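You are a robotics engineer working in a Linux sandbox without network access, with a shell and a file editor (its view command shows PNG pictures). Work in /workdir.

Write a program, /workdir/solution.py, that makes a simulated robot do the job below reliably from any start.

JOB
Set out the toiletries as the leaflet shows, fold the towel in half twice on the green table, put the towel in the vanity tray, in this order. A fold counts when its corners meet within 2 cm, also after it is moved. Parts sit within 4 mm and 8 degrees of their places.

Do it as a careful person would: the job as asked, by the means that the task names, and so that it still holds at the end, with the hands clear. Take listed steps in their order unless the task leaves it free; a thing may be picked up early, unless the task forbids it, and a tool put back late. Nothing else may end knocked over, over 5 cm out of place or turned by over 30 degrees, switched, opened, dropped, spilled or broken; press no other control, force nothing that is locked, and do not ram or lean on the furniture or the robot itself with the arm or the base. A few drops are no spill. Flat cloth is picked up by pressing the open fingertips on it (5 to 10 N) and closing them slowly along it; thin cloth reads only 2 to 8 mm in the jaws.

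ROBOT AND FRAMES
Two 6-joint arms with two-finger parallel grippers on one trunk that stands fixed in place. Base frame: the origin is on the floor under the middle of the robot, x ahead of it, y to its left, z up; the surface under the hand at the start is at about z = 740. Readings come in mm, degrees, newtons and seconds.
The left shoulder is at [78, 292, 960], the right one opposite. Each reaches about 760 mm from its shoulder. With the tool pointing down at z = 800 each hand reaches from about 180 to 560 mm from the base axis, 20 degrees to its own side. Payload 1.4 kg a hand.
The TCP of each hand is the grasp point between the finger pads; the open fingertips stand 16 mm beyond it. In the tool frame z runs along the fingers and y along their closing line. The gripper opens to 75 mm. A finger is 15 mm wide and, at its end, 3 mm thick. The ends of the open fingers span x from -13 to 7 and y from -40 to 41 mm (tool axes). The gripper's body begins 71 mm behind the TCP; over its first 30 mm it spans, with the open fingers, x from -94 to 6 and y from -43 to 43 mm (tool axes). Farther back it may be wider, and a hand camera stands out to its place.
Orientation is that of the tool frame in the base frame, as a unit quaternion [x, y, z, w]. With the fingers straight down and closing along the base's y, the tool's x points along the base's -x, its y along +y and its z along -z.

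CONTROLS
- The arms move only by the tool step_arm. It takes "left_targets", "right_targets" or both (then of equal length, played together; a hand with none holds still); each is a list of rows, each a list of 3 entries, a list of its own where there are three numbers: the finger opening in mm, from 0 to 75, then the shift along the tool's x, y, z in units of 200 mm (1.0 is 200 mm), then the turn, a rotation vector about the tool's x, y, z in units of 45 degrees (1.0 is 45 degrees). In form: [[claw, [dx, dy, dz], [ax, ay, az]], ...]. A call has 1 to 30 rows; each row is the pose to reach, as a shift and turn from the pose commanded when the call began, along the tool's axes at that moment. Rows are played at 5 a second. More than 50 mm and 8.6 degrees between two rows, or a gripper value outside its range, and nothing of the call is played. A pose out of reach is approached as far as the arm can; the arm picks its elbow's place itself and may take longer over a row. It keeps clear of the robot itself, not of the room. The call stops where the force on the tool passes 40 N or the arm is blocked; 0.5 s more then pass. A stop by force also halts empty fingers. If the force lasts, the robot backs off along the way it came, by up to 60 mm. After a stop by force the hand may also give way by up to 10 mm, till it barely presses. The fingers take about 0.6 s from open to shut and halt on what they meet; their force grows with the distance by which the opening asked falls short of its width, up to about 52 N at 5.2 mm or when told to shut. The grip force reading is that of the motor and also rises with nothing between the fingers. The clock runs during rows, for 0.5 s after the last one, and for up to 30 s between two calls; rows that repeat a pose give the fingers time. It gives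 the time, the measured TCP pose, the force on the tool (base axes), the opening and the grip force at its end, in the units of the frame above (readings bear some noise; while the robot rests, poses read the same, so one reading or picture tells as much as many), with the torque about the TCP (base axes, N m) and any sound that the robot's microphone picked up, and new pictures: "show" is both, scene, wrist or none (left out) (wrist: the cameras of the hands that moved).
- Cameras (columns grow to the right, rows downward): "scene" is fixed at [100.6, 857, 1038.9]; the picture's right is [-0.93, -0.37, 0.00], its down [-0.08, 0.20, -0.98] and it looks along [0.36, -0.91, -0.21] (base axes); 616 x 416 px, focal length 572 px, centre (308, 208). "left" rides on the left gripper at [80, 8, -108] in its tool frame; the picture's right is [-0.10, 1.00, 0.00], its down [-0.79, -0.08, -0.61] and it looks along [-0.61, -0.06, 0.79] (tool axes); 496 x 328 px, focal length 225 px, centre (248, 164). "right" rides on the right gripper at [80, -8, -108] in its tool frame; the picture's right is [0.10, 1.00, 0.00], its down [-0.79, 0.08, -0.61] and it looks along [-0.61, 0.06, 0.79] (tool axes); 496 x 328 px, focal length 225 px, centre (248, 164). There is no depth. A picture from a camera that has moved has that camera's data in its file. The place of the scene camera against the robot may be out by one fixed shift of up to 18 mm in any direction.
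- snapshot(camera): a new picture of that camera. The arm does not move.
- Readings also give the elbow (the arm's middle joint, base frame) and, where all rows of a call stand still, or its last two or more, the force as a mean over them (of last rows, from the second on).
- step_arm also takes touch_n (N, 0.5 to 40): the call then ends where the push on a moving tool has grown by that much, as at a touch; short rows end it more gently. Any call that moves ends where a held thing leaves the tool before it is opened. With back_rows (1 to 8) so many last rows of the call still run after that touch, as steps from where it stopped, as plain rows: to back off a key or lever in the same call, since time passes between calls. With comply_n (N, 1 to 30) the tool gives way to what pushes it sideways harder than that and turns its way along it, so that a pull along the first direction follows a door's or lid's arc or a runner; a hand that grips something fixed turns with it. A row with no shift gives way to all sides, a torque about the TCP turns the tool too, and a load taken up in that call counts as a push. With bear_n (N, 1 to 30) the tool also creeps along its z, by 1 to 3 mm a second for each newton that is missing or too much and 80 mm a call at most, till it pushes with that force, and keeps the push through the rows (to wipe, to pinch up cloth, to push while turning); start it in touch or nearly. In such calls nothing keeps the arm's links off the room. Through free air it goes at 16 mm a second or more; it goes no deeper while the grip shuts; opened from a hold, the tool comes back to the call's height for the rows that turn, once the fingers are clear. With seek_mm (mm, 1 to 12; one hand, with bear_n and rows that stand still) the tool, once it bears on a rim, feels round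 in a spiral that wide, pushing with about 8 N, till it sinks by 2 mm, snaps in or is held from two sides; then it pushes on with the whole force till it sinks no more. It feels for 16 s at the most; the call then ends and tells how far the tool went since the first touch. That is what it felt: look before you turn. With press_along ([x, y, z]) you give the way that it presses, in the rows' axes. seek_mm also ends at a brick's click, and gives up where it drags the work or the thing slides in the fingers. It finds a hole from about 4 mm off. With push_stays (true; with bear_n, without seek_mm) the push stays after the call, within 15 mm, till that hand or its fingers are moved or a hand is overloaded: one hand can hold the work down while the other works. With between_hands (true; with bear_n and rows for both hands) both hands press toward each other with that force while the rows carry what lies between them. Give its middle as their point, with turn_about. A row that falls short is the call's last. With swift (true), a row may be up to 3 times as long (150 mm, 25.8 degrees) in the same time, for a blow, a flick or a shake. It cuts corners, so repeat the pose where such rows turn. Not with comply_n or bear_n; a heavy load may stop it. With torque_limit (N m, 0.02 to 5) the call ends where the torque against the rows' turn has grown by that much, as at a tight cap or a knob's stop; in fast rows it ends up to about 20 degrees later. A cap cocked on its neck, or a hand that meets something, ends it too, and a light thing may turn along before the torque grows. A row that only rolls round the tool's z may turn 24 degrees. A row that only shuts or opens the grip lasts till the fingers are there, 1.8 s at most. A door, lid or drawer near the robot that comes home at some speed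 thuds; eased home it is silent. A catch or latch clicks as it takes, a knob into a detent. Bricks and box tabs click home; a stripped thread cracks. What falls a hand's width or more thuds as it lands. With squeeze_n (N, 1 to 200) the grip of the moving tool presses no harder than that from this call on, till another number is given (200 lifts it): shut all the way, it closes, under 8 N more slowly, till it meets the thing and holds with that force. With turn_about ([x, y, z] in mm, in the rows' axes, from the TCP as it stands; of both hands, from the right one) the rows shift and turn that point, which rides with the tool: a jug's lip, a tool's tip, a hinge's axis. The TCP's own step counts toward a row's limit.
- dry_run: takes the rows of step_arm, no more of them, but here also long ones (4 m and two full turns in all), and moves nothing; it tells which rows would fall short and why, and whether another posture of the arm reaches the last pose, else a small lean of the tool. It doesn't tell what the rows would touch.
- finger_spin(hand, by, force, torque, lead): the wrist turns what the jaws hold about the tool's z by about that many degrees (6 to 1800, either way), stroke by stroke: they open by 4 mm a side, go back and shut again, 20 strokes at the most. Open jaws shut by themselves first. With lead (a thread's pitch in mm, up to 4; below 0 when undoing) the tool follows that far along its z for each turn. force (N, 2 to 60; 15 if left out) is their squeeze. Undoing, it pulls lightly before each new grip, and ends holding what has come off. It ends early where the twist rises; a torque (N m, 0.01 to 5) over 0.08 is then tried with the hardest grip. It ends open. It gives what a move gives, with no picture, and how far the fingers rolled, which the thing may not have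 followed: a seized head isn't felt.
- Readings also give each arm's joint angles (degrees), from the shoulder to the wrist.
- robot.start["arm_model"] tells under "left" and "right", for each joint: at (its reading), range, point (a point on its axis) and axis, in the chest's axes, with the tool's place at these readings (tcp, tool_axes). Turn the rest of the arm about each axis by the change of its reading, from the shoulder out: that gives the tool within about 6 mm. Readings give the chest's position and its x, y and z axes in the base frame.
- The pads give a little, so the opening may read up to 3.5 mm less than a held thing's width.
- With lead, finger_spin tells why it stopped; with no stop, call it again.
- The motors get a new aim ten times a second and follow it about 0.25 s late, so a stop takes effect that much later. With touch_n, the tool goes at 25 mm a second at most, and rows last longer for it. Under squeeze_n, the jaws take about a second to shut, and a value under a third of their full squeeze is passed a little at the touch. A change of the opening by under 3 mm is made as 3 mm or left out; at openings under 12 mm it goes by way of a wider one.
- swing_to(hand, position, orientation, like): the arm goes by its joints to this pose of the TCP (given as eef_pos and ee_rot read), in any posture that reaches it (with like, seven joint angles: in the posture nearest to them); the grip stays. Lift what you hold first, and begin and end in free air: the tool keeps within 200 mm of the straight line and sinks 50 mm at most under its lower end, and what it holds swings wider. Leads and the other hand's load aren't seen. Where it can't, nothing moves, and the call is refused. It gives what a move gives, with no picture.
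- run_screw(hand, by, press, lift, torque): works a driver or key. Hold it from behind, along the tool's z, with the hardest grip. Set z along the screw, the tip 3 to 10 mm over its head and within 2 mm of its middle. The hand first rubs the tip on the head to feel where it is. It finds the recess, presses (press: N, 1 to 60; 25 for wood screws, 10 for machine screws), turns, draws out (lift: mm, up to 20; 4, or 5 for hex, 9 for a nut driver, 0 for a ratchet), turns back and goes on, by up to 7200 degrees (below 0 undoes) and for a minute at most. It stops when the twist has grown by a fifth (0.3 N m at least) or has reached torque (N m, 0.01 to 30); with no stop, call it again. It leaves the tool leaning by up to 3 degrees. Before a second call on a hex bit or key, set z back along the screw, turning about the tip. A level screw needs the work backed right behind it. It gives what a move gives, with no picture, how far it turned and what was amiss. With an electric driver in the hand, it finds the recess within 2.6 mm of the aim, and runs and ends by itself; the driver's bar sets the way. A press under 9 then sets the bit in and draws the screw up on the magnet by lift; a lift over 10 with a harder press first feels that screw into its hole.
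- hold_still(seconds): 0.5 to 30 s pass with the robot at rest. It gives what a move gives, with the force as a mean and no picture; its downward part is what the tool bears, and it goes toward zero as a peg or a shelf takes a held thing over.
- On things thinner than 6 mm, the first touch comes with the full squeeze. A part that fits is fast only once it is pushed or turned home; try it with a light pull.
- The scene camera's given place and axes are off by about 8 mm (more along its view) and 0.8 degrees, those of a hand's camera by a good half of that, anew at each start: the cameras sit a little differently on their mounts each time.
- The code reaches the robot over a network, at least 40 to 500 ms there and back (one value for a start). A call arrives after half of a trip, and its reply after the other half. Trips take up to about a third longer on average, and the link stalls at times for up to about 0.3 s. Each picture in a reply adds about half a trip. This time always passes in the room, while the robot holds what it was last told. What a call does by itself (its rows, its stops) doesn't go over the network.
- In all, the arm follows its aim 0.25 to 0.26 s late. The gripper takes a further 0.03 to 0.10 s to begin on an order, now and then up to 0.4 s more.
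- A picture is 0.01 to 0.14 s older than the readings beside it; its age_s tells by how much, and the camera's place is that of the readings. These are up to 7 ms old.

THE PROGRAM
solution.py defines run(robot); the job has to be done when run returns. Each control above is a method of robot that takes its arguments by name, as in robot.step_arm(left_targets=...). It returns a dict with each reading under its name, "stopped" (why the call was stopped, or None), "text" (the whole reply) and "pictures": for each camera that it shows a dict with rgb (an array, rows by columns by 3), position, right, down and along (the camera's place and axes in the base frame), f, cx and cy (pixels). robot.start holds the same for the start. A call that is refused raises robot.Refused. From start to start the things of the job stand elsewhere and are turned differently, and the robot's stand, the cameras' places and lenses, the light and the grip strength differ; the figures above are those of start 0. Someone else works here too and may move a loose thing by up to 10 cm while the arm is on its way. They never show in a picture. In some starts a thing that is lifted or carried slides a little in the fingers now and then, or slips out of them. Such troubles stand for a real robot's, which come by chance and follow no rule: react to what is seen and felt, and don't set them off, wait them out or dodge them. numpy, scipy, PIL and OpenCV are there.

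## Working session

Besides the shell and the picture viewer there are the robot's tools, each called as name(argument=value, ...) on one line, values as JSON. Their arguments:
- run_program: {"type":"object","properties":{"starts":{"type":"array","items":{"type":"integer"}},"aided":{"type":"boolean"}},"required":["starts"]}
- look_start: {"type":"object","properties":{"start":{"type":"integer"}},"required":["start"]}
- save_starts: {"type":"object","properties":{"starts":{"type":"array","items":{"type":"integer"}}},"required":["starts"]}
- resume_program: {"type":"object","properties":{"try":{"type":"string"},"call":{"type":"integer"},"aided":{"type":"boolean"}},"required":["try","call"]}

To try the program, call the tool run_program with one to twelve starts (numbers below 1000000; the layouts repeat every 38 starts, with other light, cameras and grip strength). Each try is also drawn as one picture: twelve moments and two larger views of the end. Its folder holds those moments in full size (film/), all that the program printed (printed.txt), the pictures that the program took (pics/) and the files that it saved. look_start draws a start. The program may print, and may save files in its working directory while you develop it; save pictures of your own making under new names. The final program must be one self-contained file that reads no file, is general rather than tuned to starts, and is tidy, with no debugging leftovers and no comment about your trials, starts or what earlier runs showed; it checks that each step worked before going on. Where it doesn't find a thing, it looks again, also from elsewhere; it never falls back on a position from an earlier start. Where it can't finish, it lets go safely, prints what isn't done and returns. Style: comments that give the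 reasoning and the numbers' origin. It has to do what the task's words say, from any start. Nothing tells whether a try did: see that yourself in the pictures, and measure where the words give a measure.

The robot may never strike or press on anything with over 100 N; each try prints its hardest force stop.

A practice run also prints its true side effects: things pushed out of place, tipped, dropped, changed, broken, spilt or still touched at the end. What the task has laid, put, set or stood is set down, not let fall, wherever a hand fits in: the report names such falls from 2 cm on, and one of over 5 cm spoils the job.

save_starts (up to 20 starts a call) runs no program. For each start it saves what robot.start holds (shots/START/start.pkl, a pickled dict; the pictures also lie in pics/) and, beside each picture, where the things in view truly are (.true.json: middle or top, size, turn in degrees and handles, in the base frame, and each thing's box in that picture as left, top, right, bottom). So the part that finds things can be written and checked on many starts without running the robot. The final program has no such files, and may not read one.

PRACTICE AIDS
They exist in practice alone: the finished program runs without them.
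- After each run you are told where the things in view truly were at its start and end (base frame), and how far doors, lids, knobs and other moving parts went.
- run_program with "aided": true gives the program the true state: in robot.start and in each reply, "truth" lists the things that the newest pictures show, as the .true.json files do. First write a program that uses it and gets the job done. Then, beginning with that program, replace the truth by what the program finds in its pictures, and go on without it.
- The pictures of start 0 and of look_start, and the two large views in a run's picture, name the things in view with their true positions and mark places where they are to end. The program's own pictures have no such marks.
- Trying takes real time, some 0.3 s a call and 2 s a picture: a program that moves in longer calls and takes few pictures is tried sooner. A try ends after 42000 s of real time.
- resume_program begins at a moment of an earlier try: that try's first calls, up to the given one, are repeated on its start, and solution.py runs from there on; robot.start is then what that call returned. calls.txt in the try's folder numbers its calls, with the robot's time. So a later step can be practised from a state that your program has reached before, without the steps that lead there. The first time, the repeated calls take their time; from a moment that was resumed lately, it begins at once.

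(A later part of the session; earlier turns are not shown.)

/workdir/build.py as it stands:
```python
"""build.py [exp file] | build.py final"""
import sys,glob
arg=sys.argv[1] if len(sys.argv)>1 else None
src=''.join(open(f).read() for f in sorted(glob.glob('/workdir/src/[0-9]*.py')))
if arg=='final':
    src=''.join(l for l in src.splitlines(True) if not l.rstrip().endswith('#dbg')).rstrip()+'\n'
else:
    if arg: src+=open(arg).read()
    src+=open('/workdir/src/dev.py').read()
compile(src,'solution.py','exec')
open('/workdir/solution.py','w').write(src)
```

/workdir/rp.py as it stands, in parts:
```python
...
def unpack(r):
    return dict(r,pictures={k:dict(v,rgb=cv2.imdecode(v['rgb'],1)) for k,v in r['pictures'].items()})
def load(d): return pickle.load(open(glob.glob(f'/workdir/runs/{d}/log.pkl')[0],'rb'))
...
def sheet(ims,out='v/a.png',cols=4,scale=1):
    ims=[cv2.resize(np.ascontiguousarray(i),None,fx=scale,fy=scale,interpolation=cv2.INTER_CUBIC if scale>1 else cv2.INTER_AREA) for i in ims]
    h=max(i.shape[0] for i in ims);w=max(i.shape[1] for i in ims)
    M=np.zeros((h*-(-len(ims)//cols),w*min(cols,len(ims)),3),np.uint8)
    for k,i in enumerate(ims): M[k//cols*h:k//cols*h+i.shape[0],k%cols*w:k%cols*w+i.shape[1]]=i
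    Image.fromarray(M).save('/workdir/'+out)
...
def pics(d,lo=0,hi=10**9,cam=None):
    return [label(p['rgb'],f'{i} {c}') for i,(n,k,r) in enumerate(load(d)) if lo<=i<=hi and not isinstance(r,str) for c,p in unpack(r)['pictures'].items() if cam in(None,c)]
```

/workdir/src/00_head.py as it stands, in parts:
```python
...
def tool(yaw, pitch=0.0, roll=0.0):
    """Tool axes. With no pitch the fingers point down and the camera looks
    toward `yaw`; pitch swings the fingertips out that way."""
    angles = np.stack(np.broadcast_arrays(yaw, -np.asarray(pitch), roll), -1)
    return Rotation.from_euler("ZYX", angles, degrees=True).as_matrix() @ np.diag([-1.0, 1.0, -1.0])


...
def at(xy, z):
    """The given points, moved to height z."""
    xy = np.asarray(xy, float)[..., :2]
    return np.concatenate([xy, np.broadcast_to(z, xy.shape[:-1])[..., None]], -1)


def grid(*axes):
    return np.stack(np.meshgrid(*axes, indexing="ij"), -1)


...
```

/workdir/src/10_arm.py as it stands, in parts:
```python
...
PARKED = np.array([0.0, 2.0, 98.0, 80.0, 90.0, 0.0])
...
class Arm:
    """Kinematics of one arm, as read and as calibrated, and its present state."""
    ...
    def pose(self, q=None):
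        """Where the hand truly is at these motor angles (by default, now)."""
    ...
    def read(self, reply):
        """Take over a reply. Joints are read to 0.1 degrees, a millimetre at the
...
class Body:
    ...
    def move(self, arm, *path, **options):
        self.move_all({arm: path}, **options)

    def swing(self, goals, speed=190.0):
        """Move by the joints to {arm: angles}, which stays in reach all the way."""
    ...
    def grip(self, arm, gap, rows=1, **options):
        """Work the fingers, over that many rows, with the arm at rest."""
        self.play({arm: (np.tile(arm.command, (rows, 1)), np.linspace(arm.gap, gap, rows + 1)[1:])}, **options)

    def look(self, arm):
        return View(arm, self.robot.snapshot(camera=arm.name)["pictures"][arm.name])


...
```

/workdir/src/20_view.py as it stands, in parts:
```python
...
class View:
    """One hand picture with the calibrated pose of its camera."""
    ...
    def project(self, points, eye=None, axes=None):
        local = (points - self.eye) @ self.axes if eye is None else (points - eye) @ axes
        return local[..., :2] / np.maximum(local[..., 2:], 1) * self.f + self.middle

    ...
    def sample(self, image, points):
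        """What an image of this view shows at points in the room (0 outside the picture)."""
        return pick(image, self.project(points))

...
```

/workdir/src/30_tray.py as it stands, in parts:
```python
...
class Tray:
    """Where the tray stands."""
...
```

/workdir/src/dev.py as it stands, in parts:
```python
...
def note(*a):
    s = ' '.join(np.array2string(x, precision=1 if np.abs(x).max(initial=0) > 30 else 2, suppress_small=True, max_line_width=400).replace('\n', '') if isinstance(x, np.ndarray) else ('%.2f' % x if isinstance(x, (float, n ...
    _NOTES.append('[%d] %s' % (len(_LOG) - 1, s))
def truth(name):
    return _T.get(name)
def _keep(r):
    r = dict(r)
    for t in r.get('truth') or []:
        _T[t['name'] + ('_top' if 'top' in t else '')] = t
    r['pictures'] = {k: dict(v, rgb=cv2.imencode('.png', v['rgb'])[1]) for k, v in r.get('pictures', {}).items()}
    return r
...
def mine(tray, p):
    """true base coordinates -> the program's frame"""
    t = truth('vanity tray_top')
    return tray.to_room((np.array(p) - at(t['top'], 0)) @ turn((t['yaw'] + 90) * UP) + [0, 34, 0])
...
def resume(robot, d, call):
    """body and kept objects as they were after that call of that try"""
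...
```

View /workdir/v/a.png

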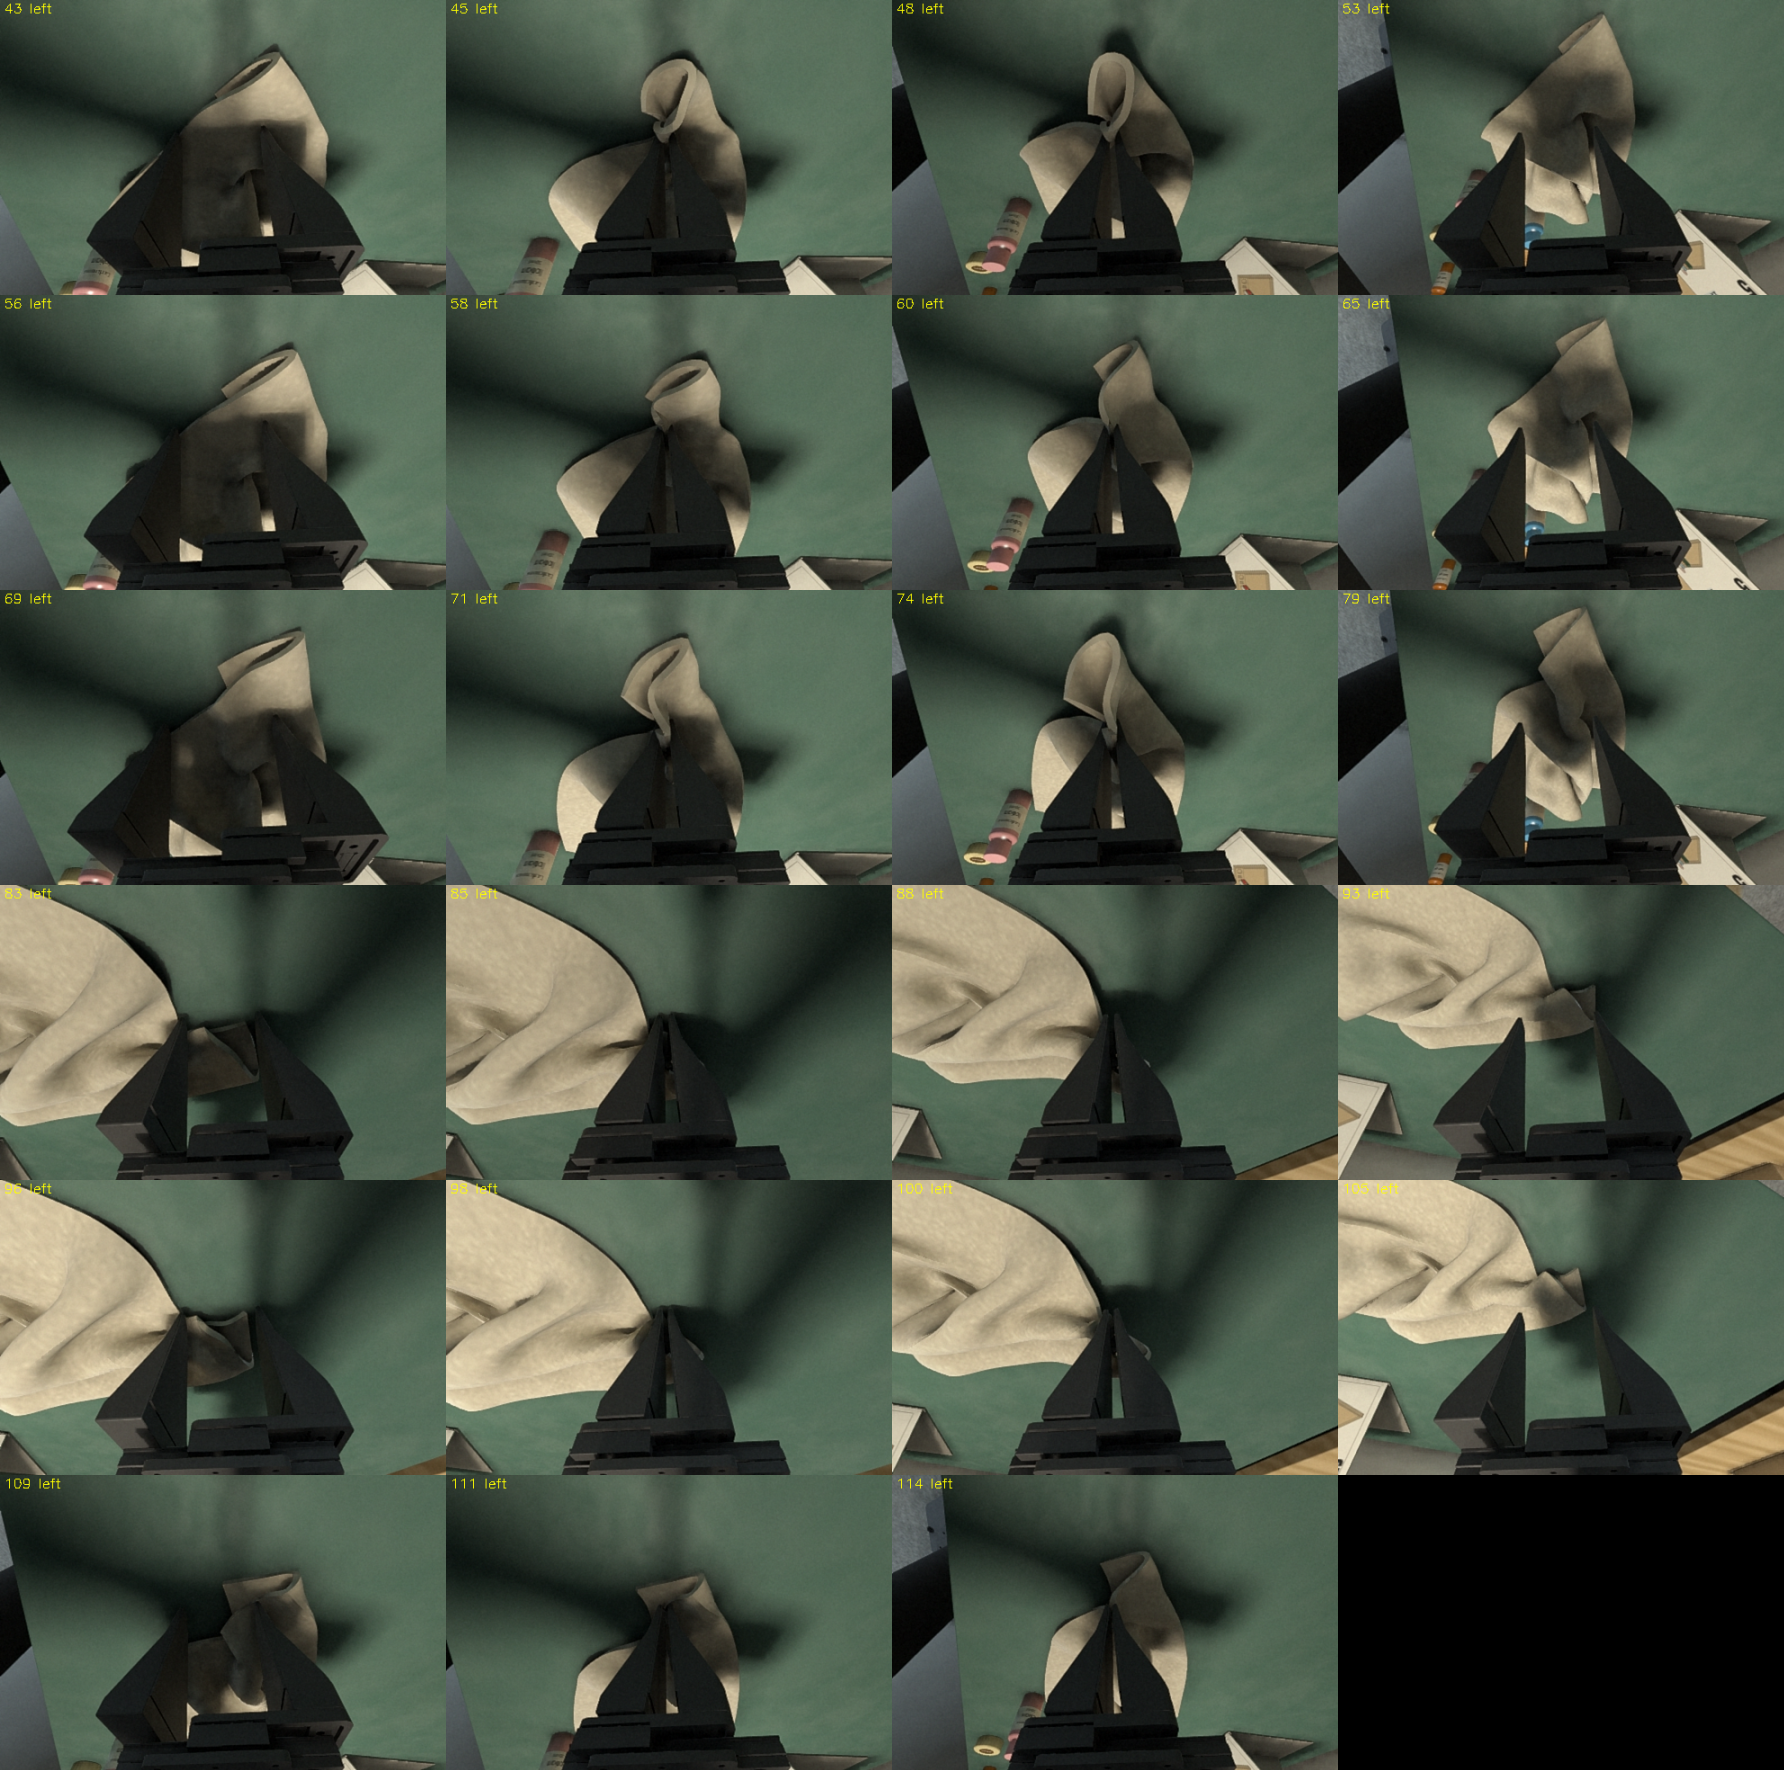

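```bash
cd /workdir && cat > exp/e4.py <<'EOF'
def run(robot):
    body, K = resume(robot, '010_start0', 101)
    tray = K['tray']
    L, Rt = body.arms
    def st(tag, *cams):
        for c in cams or ('scene',): robot.snapshot(camera=c)
        t = truth('towel'); note(tag, mine(tray, t['own_corners']).round(), t['lies_open'], t['top_z'], 'gap', L.opening, 'tcp', L.pose()[0], L.force)
        return mine(tray, t['own_corners']), mine(tray, t['centre'])
    body.move(L, (np.array([400, 400, 900.]), tool(20, 0)))
    st('a')
    body.move(L, (np.array([400, 400, 1000.]), tool(10, 10)))
    st('b', 'left', 'scene')
    body.move(L, (np.array([400, 400, 1100.]), tool(10, 30)))
    st('c', 'left', 'scene')
    body.move(L, (np.array([400, 400, 1200.]), tool(10, 55)))
    st('d', 'left', 'scene')
    body.move(L, (np.array([420, 380, 1290.]), tool(10, 75)))
    st('e', 'left', 'scene')
    body.move(Rt, (np.array([330, 40, 1050.]), tool(65, 80)))
    st('higher', 'right', 'scene')
    body.swing({Rt: PARKED})
    body.move(L, (np.array([400, 330, 1200.]), tool(10, 55)), (np.array([400, 380, 1000.]), tool(10, 20)), (np.array([380, 650, 800.]), tool(30, 10)))
    st('laid', 'scene')
    body.move(L, (np.array([370, 690, 770.]), tool(30, 10)))
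    body.grip(L, 60)
    body.move(L, (np.array([370, 690, 870.]), tool(30, 10)), (np.array([480, 520, 1000.]), tool(20, 25)))
    st('end', 'left', 'scene')
EOF
python3 build.py exp/e4.py
```

```text
(no output)
```

resume_program(try="010_start0", call=101, aided=true)

```text
start 0: the program ran to its end; ended at 191 s after 25 calls; force stops 0; side effects: none; picture: runs/011_start0/film.png
truly, at the start (base frame, mm): lotion bottle middle [371.0, 185.0, 779.0], turned 177.0 degrees; mouthwash bottle middle [467.0, 154.0, 779.0], turned 16.0 degrees; bath gel bottle middle [321.0, -171.0, 779.0], turned -171.0 degrees; dental kit middle [473.0, -358.0, 785.0], turned 52.0 degrees; wrapped soap middle [318.0, 3.0, 750.0], turned -2.0 degrees; towel middle [483.0, 265.0, 760.0], its own corners [[502.0, 305.0, 743.0], [526.0, 184.0, 744.0], [438.0, 149.0, 744.0], [431.0, 386.0, 743.0]], 31% lying open; green table top [630.0, 170.0, 740.0], turned -90.0 degrees; vanity tray top [520.0, -91.0, 746.0], turned -90.0 degrees; vanity tray middle [520.0, -125.0, 752.0], turned -90.0 degrees
truly, at the end (base frame, mm): lotion bottle middle [371.0, 185.0, 779.0], turned 177.0 degrees; mouthwash bottle middle [467.0, 154.0, 779.0], turned 16.0 degrees; bath gel bottle middle [321.0, -171.0, 779.0], turned -171.0 degrees; dental kit middle [473.0, -358.0, 785.0], turned 52.0 degrees; wrapped soap middle [318.0, 3.0, 750.0], turned -2.0 degrees; towel middle [415.0, 525.0, 752.0], its own corners [[439.0, 463.0, 743.0], [425.0, 315.0, 746.0], [427.0, 487.0, 743.0], [385.0, 723.0, 743.0]], 45% lying open; green table top [630.0, 170.0, 740.0], turned -90.0 degrees; vanity tray top [520.0, -91.0, 746.0], turned -90.0 degrees; vanity tray middle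 [520.0, -125.0, 752.0], turned -90.0 degrees
```

```bash
cd /workdir && cat runs/011_start0/notes.txt | cut -c1-220; python3 -c "
from rp import *
ims=pics('011_start0',102,130)
print(len(ims))
sheet(ims,cols=4,scale=0.8)
"
```

```text
[103] a [[484. 307. 743.] [508. 175. 744.] [339. 228. 743.] [399. 398. 882.]] 0.33 905.00 gap 4.00 tcp [397.6 399.  898.8] [ 0.1  0.5 -2.3]
[106] b [[423. 420. 743.] [492. 222. 749.] [293. 344. 745.] [401. 399. 981.]] 0.26 1006.00 gap 4.00 tcp [397.1 399.2 997.3] [ 0.7  0.5 -2.8]
[109] c [[ 430.  451.  860.] [ 396.  313.  743.] [ 374.  376.  827.] [ 407.  401. 1086.]] 0.16 1119.00 gap 4.00 tcp [ 398.7  400.2 1098. ] [-0.9 -0.8 -4.3]
[112] d [[ 415.  468.  973.] [ 484.  352.  823.] [ 370.  468.  944.] [ 410.  403. 1189.]] 0.12 1228.00 gap 4.00 tcp [ 397.7  400.1 1195. ] [1.9 0.4 2. ]
[115] e [[ 421.  453. 1075.] [ 488.  347.  919.] [ 391.  446. 1040.] [ 431.  385. 1286.]] 0.12 1327.00 gap 4.00 tcp [ 417.1  381.2 1286.7] [ 0.   0.7 -3.9]
[118] higher [[ 424.  450. 1074.] [ 502.  346.  921.] [ 394.  444. 1038.] [ 431.  385. 1286.]] 0.12 1327.00 gap 4.00 tcp [ 417.   381.2 1286.7] [-0.4  0.4 -2.7]
[121] laid [[428. 428. 743.] [424. 282. 745.] [415. 455. 743.] [385. 645. 785.]] 0.42 810.00 gap 4.00 tcp [378.3 647.4 802.5] [-3.6 -5.5 -0.5]
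[126] end [[428. 459. 743.] [413. 311. 746.] [416. 483. 743.] [375. 720. 743.]] 0.45 779.00 gap 60.50 tcp [478.8 520.6 998. ] [-3.7 -0.5 -3.5]
[126] real 88.56 cpu 0.30
14
```

View /workdir/v/a.png

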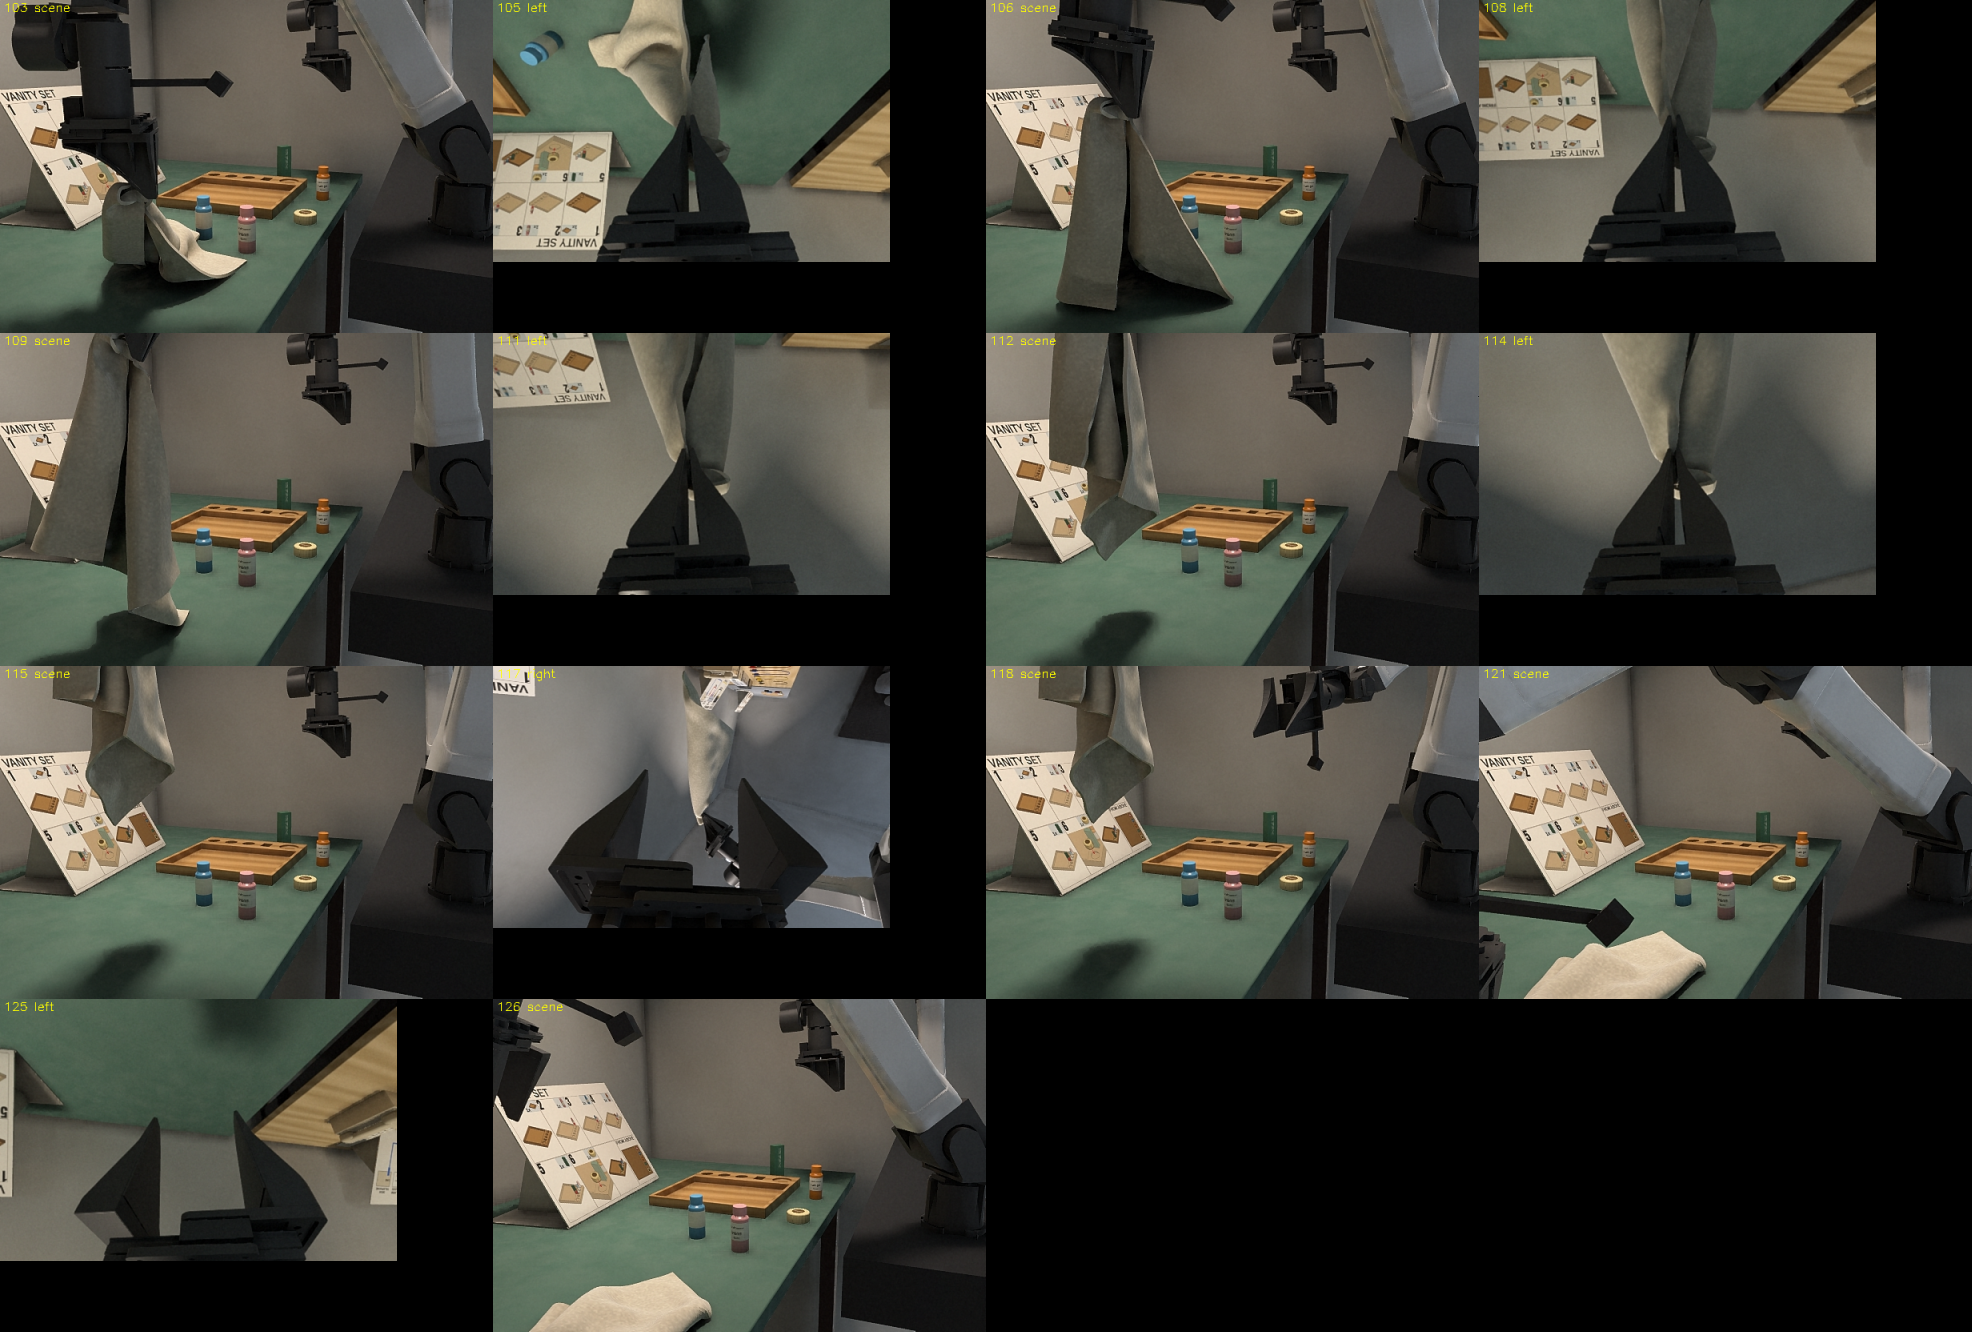

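```bash
cd /workdir && tail -3 runs/011_start0/calls.txt; cat > exp/e5.py <<'EOF'
def run(robot):
    body, K = resume(robot, '011_start0', 126)
    tray = K['tray']
    L, Rt = body.arms
    body.grip(L, 0)
    for z in (980, 880):
        for x in (330, 400):
            for y in (380, 480, 580, 660)[::1 if x == 330 else -1]:
                body.move(L, (np.array([x, y, z]), tool(15, 3)))
                v = body.look(L)
                note(v.eye)
EOF
python3 build.py exp/e5.py
cat >> rp.py <<'EOF'
def views_of(d,lo=0,hi=10**9,cam=None):
    """{call: View} rebuilt from the state snapshots"""
    snaps,objs=pickle.load(open(f'/workdir/runs/{d}/state.pkl','rb')); out={}
    for i,(n,k,r) in enumerate(load(d)):
        if not lo<=i<=hi or isinstance(r,str) or i not in snaps: continue
        for c,p in unpack(r)['pictures'].items():
            if c=='scene' or cam not in(None,c): continue
            a=Arm.__new__(Arm); a.__dict__.update(snaps[i-1 if i-1 in snaps else i][c=='right']); a.read(r); out[i]=View(a,p); out[i].raw=p['rgb']
    return out
def tray_of(d):
    t=Tray(0,0,0); t.__dict__.update(pickle.load(open(f'/workdir/runs/{d}/state.pkl','rb'))[1]['tray'][1]); return t
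def truth_at(d,call):
    _T.clear()
    for n,k,r in load(d)[:call+1]:
        if not isinstance(r,str): _keep(dict(r,pictures={}))
EOF
```

```text
124 190.1 s step_arm
125 190.2 s snapshot
126 190.4 s snapshot
```

resume_program(try="011_start0", call=126, aided=true)

```text
start 0: the program ran to its end; ended at 225 s after 33 calls; force stops 0; side effects: none; picture: runs/012_start0/film.png
truly, at the start (base frame, mm): lotion bottle middle [371.0, 185.0, 779.0], turned 177.0 degrees; mouthwash bottle middle [467.0, 154.0, 779.0], turned 16.0 degrees; bath gel bottle middle [321.0, -171.0, 779.0], turned -171.0 degrees; dental kit middle [473.0, -358.0, 785.0], turned 52.0 degrees; wrapped soap middle [318.0, 3.0, 750.0], turned -2.0 degrees; towel middle [483.0, 265.0, 760.0], its own corners [[502.0, 305.0, 743.0], [526.0, 184.0, 744.0], [438.0, 149.0, 744.0], [431.0, 386.0, 743.0]], 31% lying open; green table top [630.0, 170.0, 740.0], turned -90.0 degrees; vanity tray top [520.0, -91.0, 746.0], turned -90.0 degrees; vanity tray middle [520.0, -125.0, 752.0], turned -90.0 degrees
truly, at the end (base frame, mm): lotion bottle middle [371.0, 185.0, 779.0], turned 177.0 degrees; mouthwash bottle middle [467.0, 154.0, 779.0], turned 16.0 degrees; bath gel bottle middle [321.0, -171.0, 779.0], turned -171.0 degrees; dental kit middle [473.0, -358.0, 785.0], turned 52.0 degrees; wrapped soap middle [318.0, 3.0, 750.0], turned -2.0 degrees; towel middle [415.0, 525.0, 752.0], its own corners [[439.0, 463.0, 743.0], [425.0, 315.0, 746.0], [427.0, 487.0, 743.0], [385.0, 723.0, 743.0]], 45% lying open; green table top [630.0, 170.0, 740.0], turned -90.0 degrees; vanity tray top [520.0, -91.0, 746.0], turned -90.0 degrees; vanity tray middle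 [520.0, -125.0, 752.0], turned -90.0 degrees
```

```bash
cd /workdir && tail -1 runs/012_start0/notes.txt | cut -c1-220; python3 -c "
from rp import *
ims=pics('012_start0',127,170)
print(len(ims))
sheet([ims[i] for i in (0,1,2,9,10,14)],cols=3,scale=1.3)
"
```

```text
[159] real 29.77 cpu 0.33
16
```

View /workdir/v/a.png

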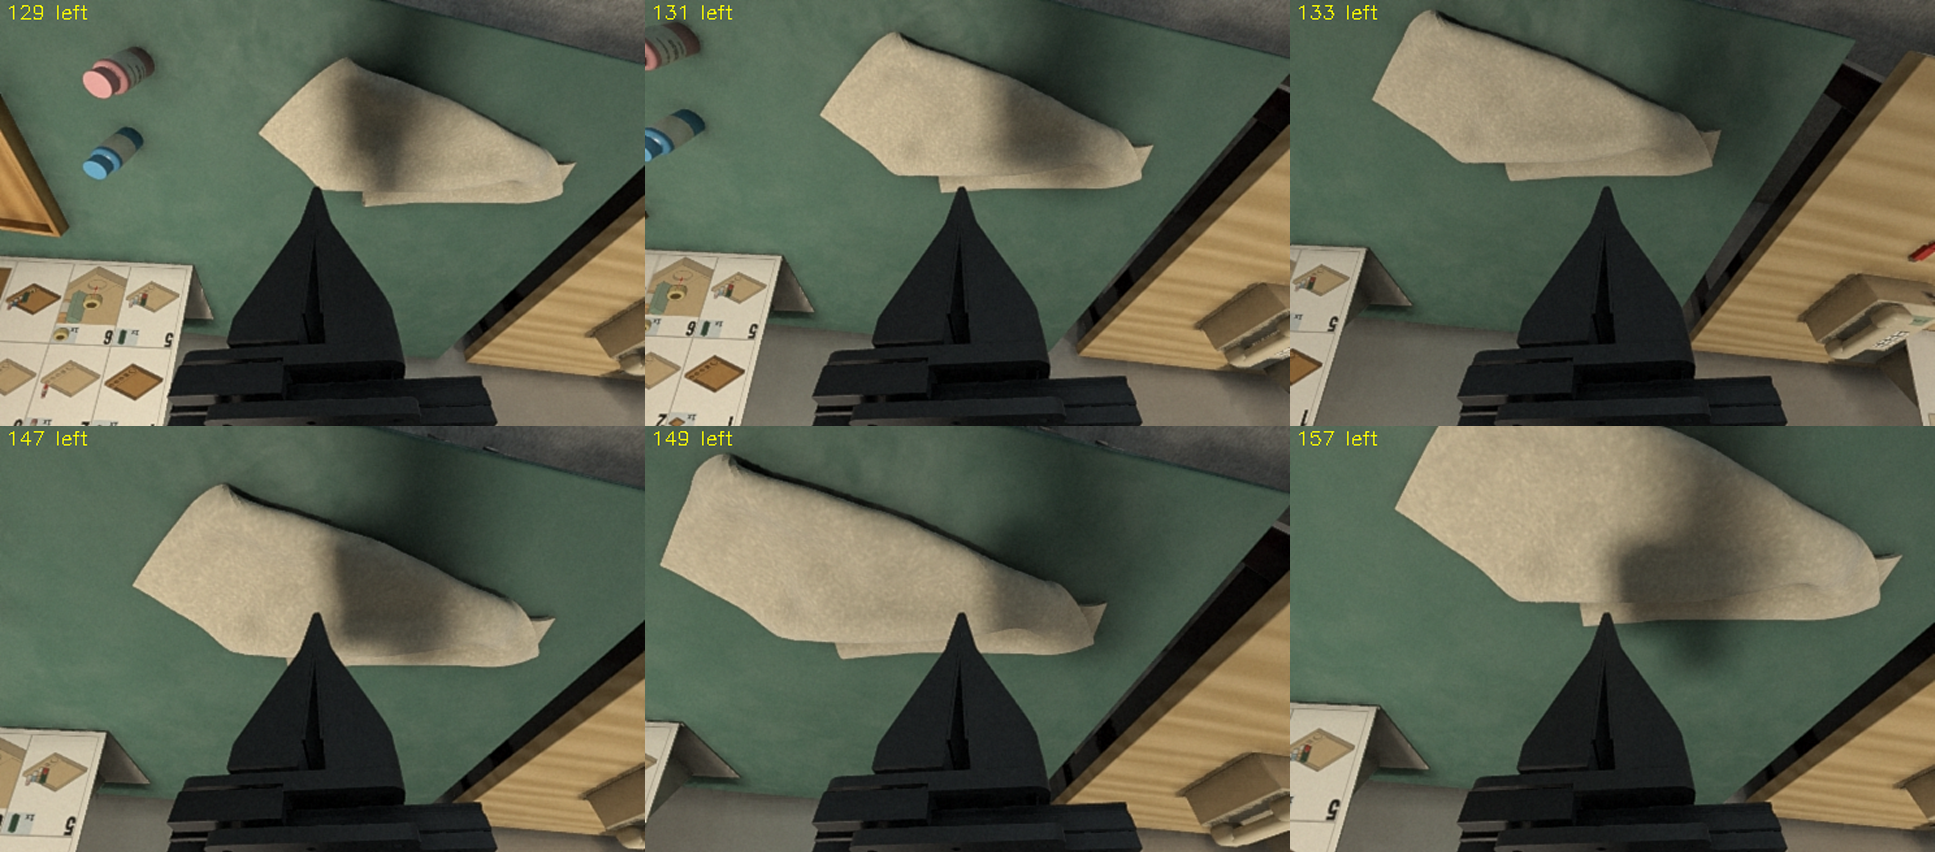

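```bash
cd /workdir && cat > st0.py <<'EOF'
from rp import *
import time
V=views_of('012_start0',127,170); K=sorted(V)
def sweep(views,cells,zs,s1=0.6,s2=2.5,win=3):
    T=[]
    for v in views:
        l=np.log(v.light+4).astype(np.float32)
        t=cv2.GaussianBlur(l,(0,0),s1)-cv2.GaussianBlur(l,(0,0),s2)
        t=t/np.sqrt(cv2.GaussianBlur(t*t,(0,0),3)+1e-5)
        T.append(np.dstack([t*v.free,v.free]).astype(np.float32))
    S=[]
    for z in zs:
        w=np.array([cv2.remap(t,v.project(at(cells,z)).astype(np.float32),None,cv2.INTER_LINEAR) for v,t in zip(views,T)])
        t,f=w[...,0],w[...,1]
        n=f.sum(0)
        num=t.sum(0)**2-(t*t).sum(0); den=(n-1)*(t*t).sum(0)
        S.append(cv2.GaussianBlur(num,(0,0),win)/(cv2.GaussianBlur(den,(0,0),win)+0.3))
    return np.array(S)
cells=grid(np.arange(580,280,-2.),np.arange(780,260,-2.))
zs=np.arange(730,800,1.5)
ims=[]
for ks in (K[:8],K[8:],K[:8:2]):
    t=time.time();S=sweep([V[k] for k in ks],cells,zs); print(time.time()-t)
    H=zs[S.argmax(0)]
    ims+=[cv2.applyColorMap(np.clip((H-730)*5,0,255).astype(np.uint8),cv2.COLORMAP_TURBO)[...,::-1],np.dstack([np.clip(S.max(0)*255,0,255).astype(np.uint8)]*3)]
    o=np.array([np.dstack([V[k].sample(V[k].raw[...,c]*V[k].free,at(cells,H)) for c in range(3)]) for k in ks]).max(0)
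    ims.append(o.astype(np.uint8))
    print(H[80,::8])
sheet(ims,cols=3,scale=2.2)
EOF
python3 st0.py
```

```text
Traceback (most recent call last):
  File "/workdir/st0.py", line 3, in <module>
    V=views_of('012_start0',127,170); K=sorted(V)
  File "/workdir/rp.py", line 41, in views_of
    a=Arm.__new__(Arm); a.__dict__.update(snaps[i-1 if i-1 in snaps else i][c=='right']); a.read(r); out[i]=View(a,p); out[i].raw=p['rgb']
                                                                                          ~~~~~~^^^
  File "/workdir/src/10_arm.py", line 101, in read
    q = np.array(reply[self.name + "_joint angles"])[self.joints]
                 ~~~~~^^^^^^^^^^^^^^^^^^^^^^^^^^^^^
KeyError: 'left_joint angles'
```

View /workdir/v/a.png

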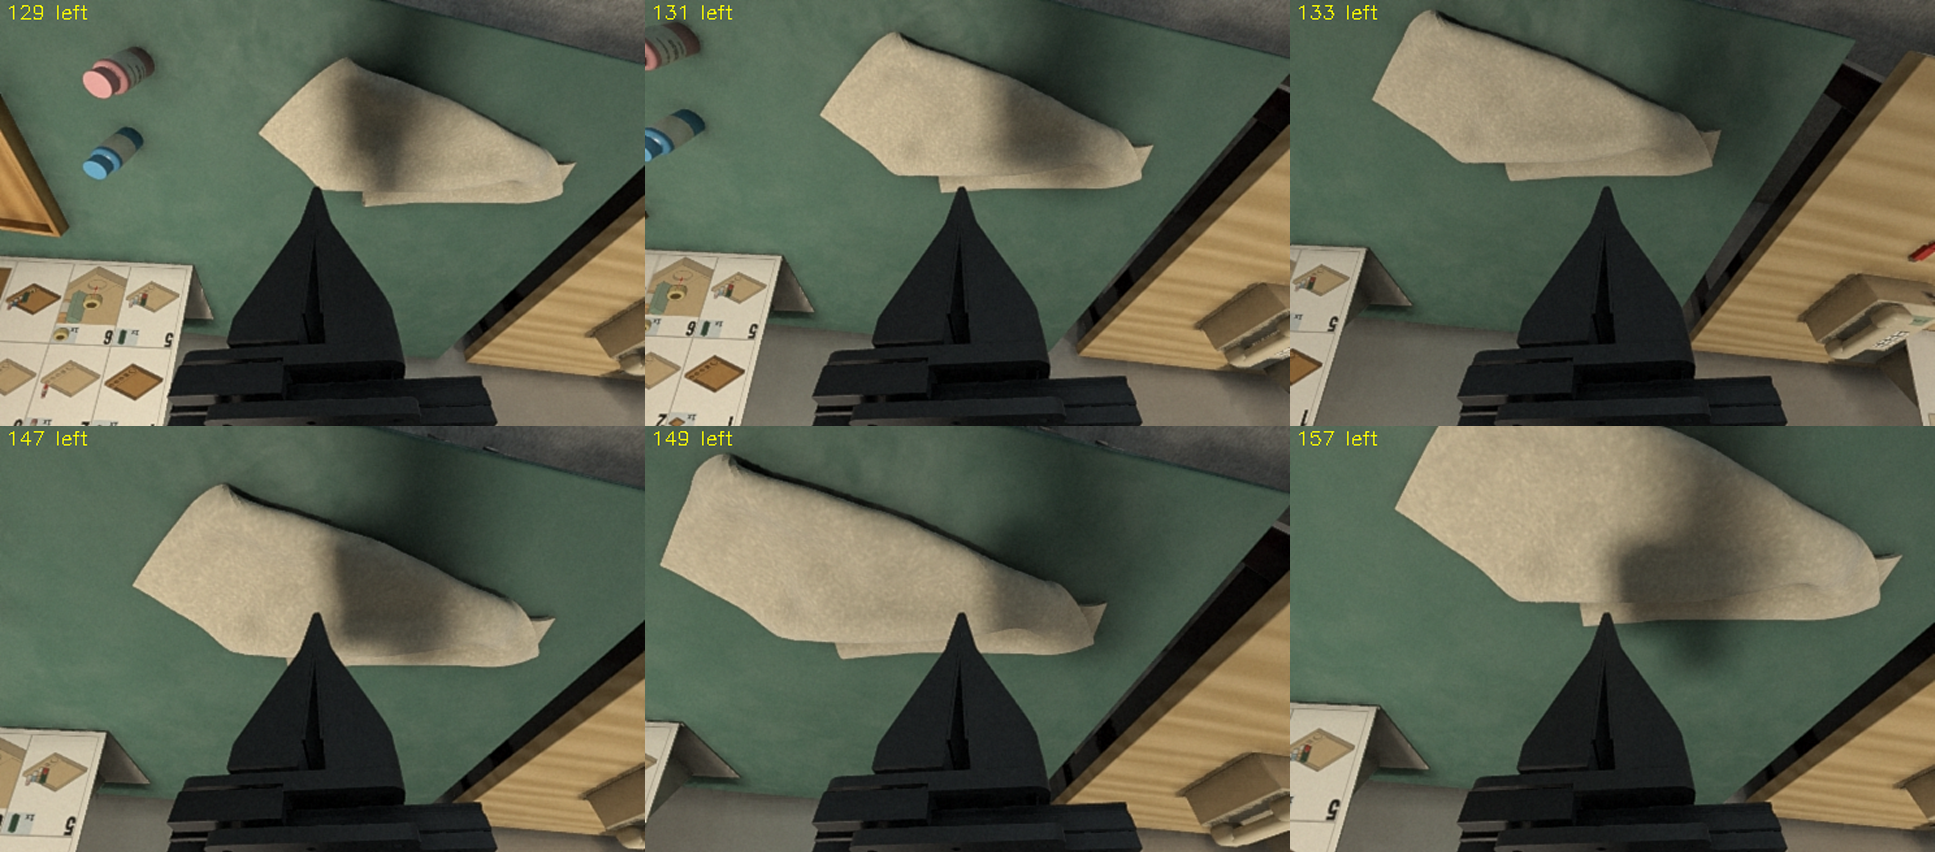

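```bash
cd /workdir && sed -i 's/ a.read(r); out\[i\]=View/ out[i]=View/' rp.py && python3 st0.py
```

```text
0.45214271545410156
[788.5 757.  751.  760.  760.  769.  778.  785.5 790.  797.5 799.  791.5 796.  775.  776.5 776.5 775.  776.5 775.  769.  766.  755.5 752.5 745.  740.5 737.5 745.  736.  730.  730.  730.  743.5 736. ]
0.4670131206512451
[788.5 790.  776.5 758.5 763.  766.  772.  776.5 784.  787.  790.  788.5 787.  799.  796.  775.  769.  776.5 766.  779.5 761.5 758.5 749.5 740.5 739.  734.5 740.5 737.5 733.  731.5 790.  761.5 772. ]
0.2009263038635254
[745.  736.  752.5 760.  773.5 785.5 775.  781.  766.  799.  794.5 790.  791.5 739.  739.  733.  751.  782.5 743.5 755.5 781.  755.5 752.5 749.5 740.5 787.  785.5 772.  730.  730.  731.5 772.  761.5]
```

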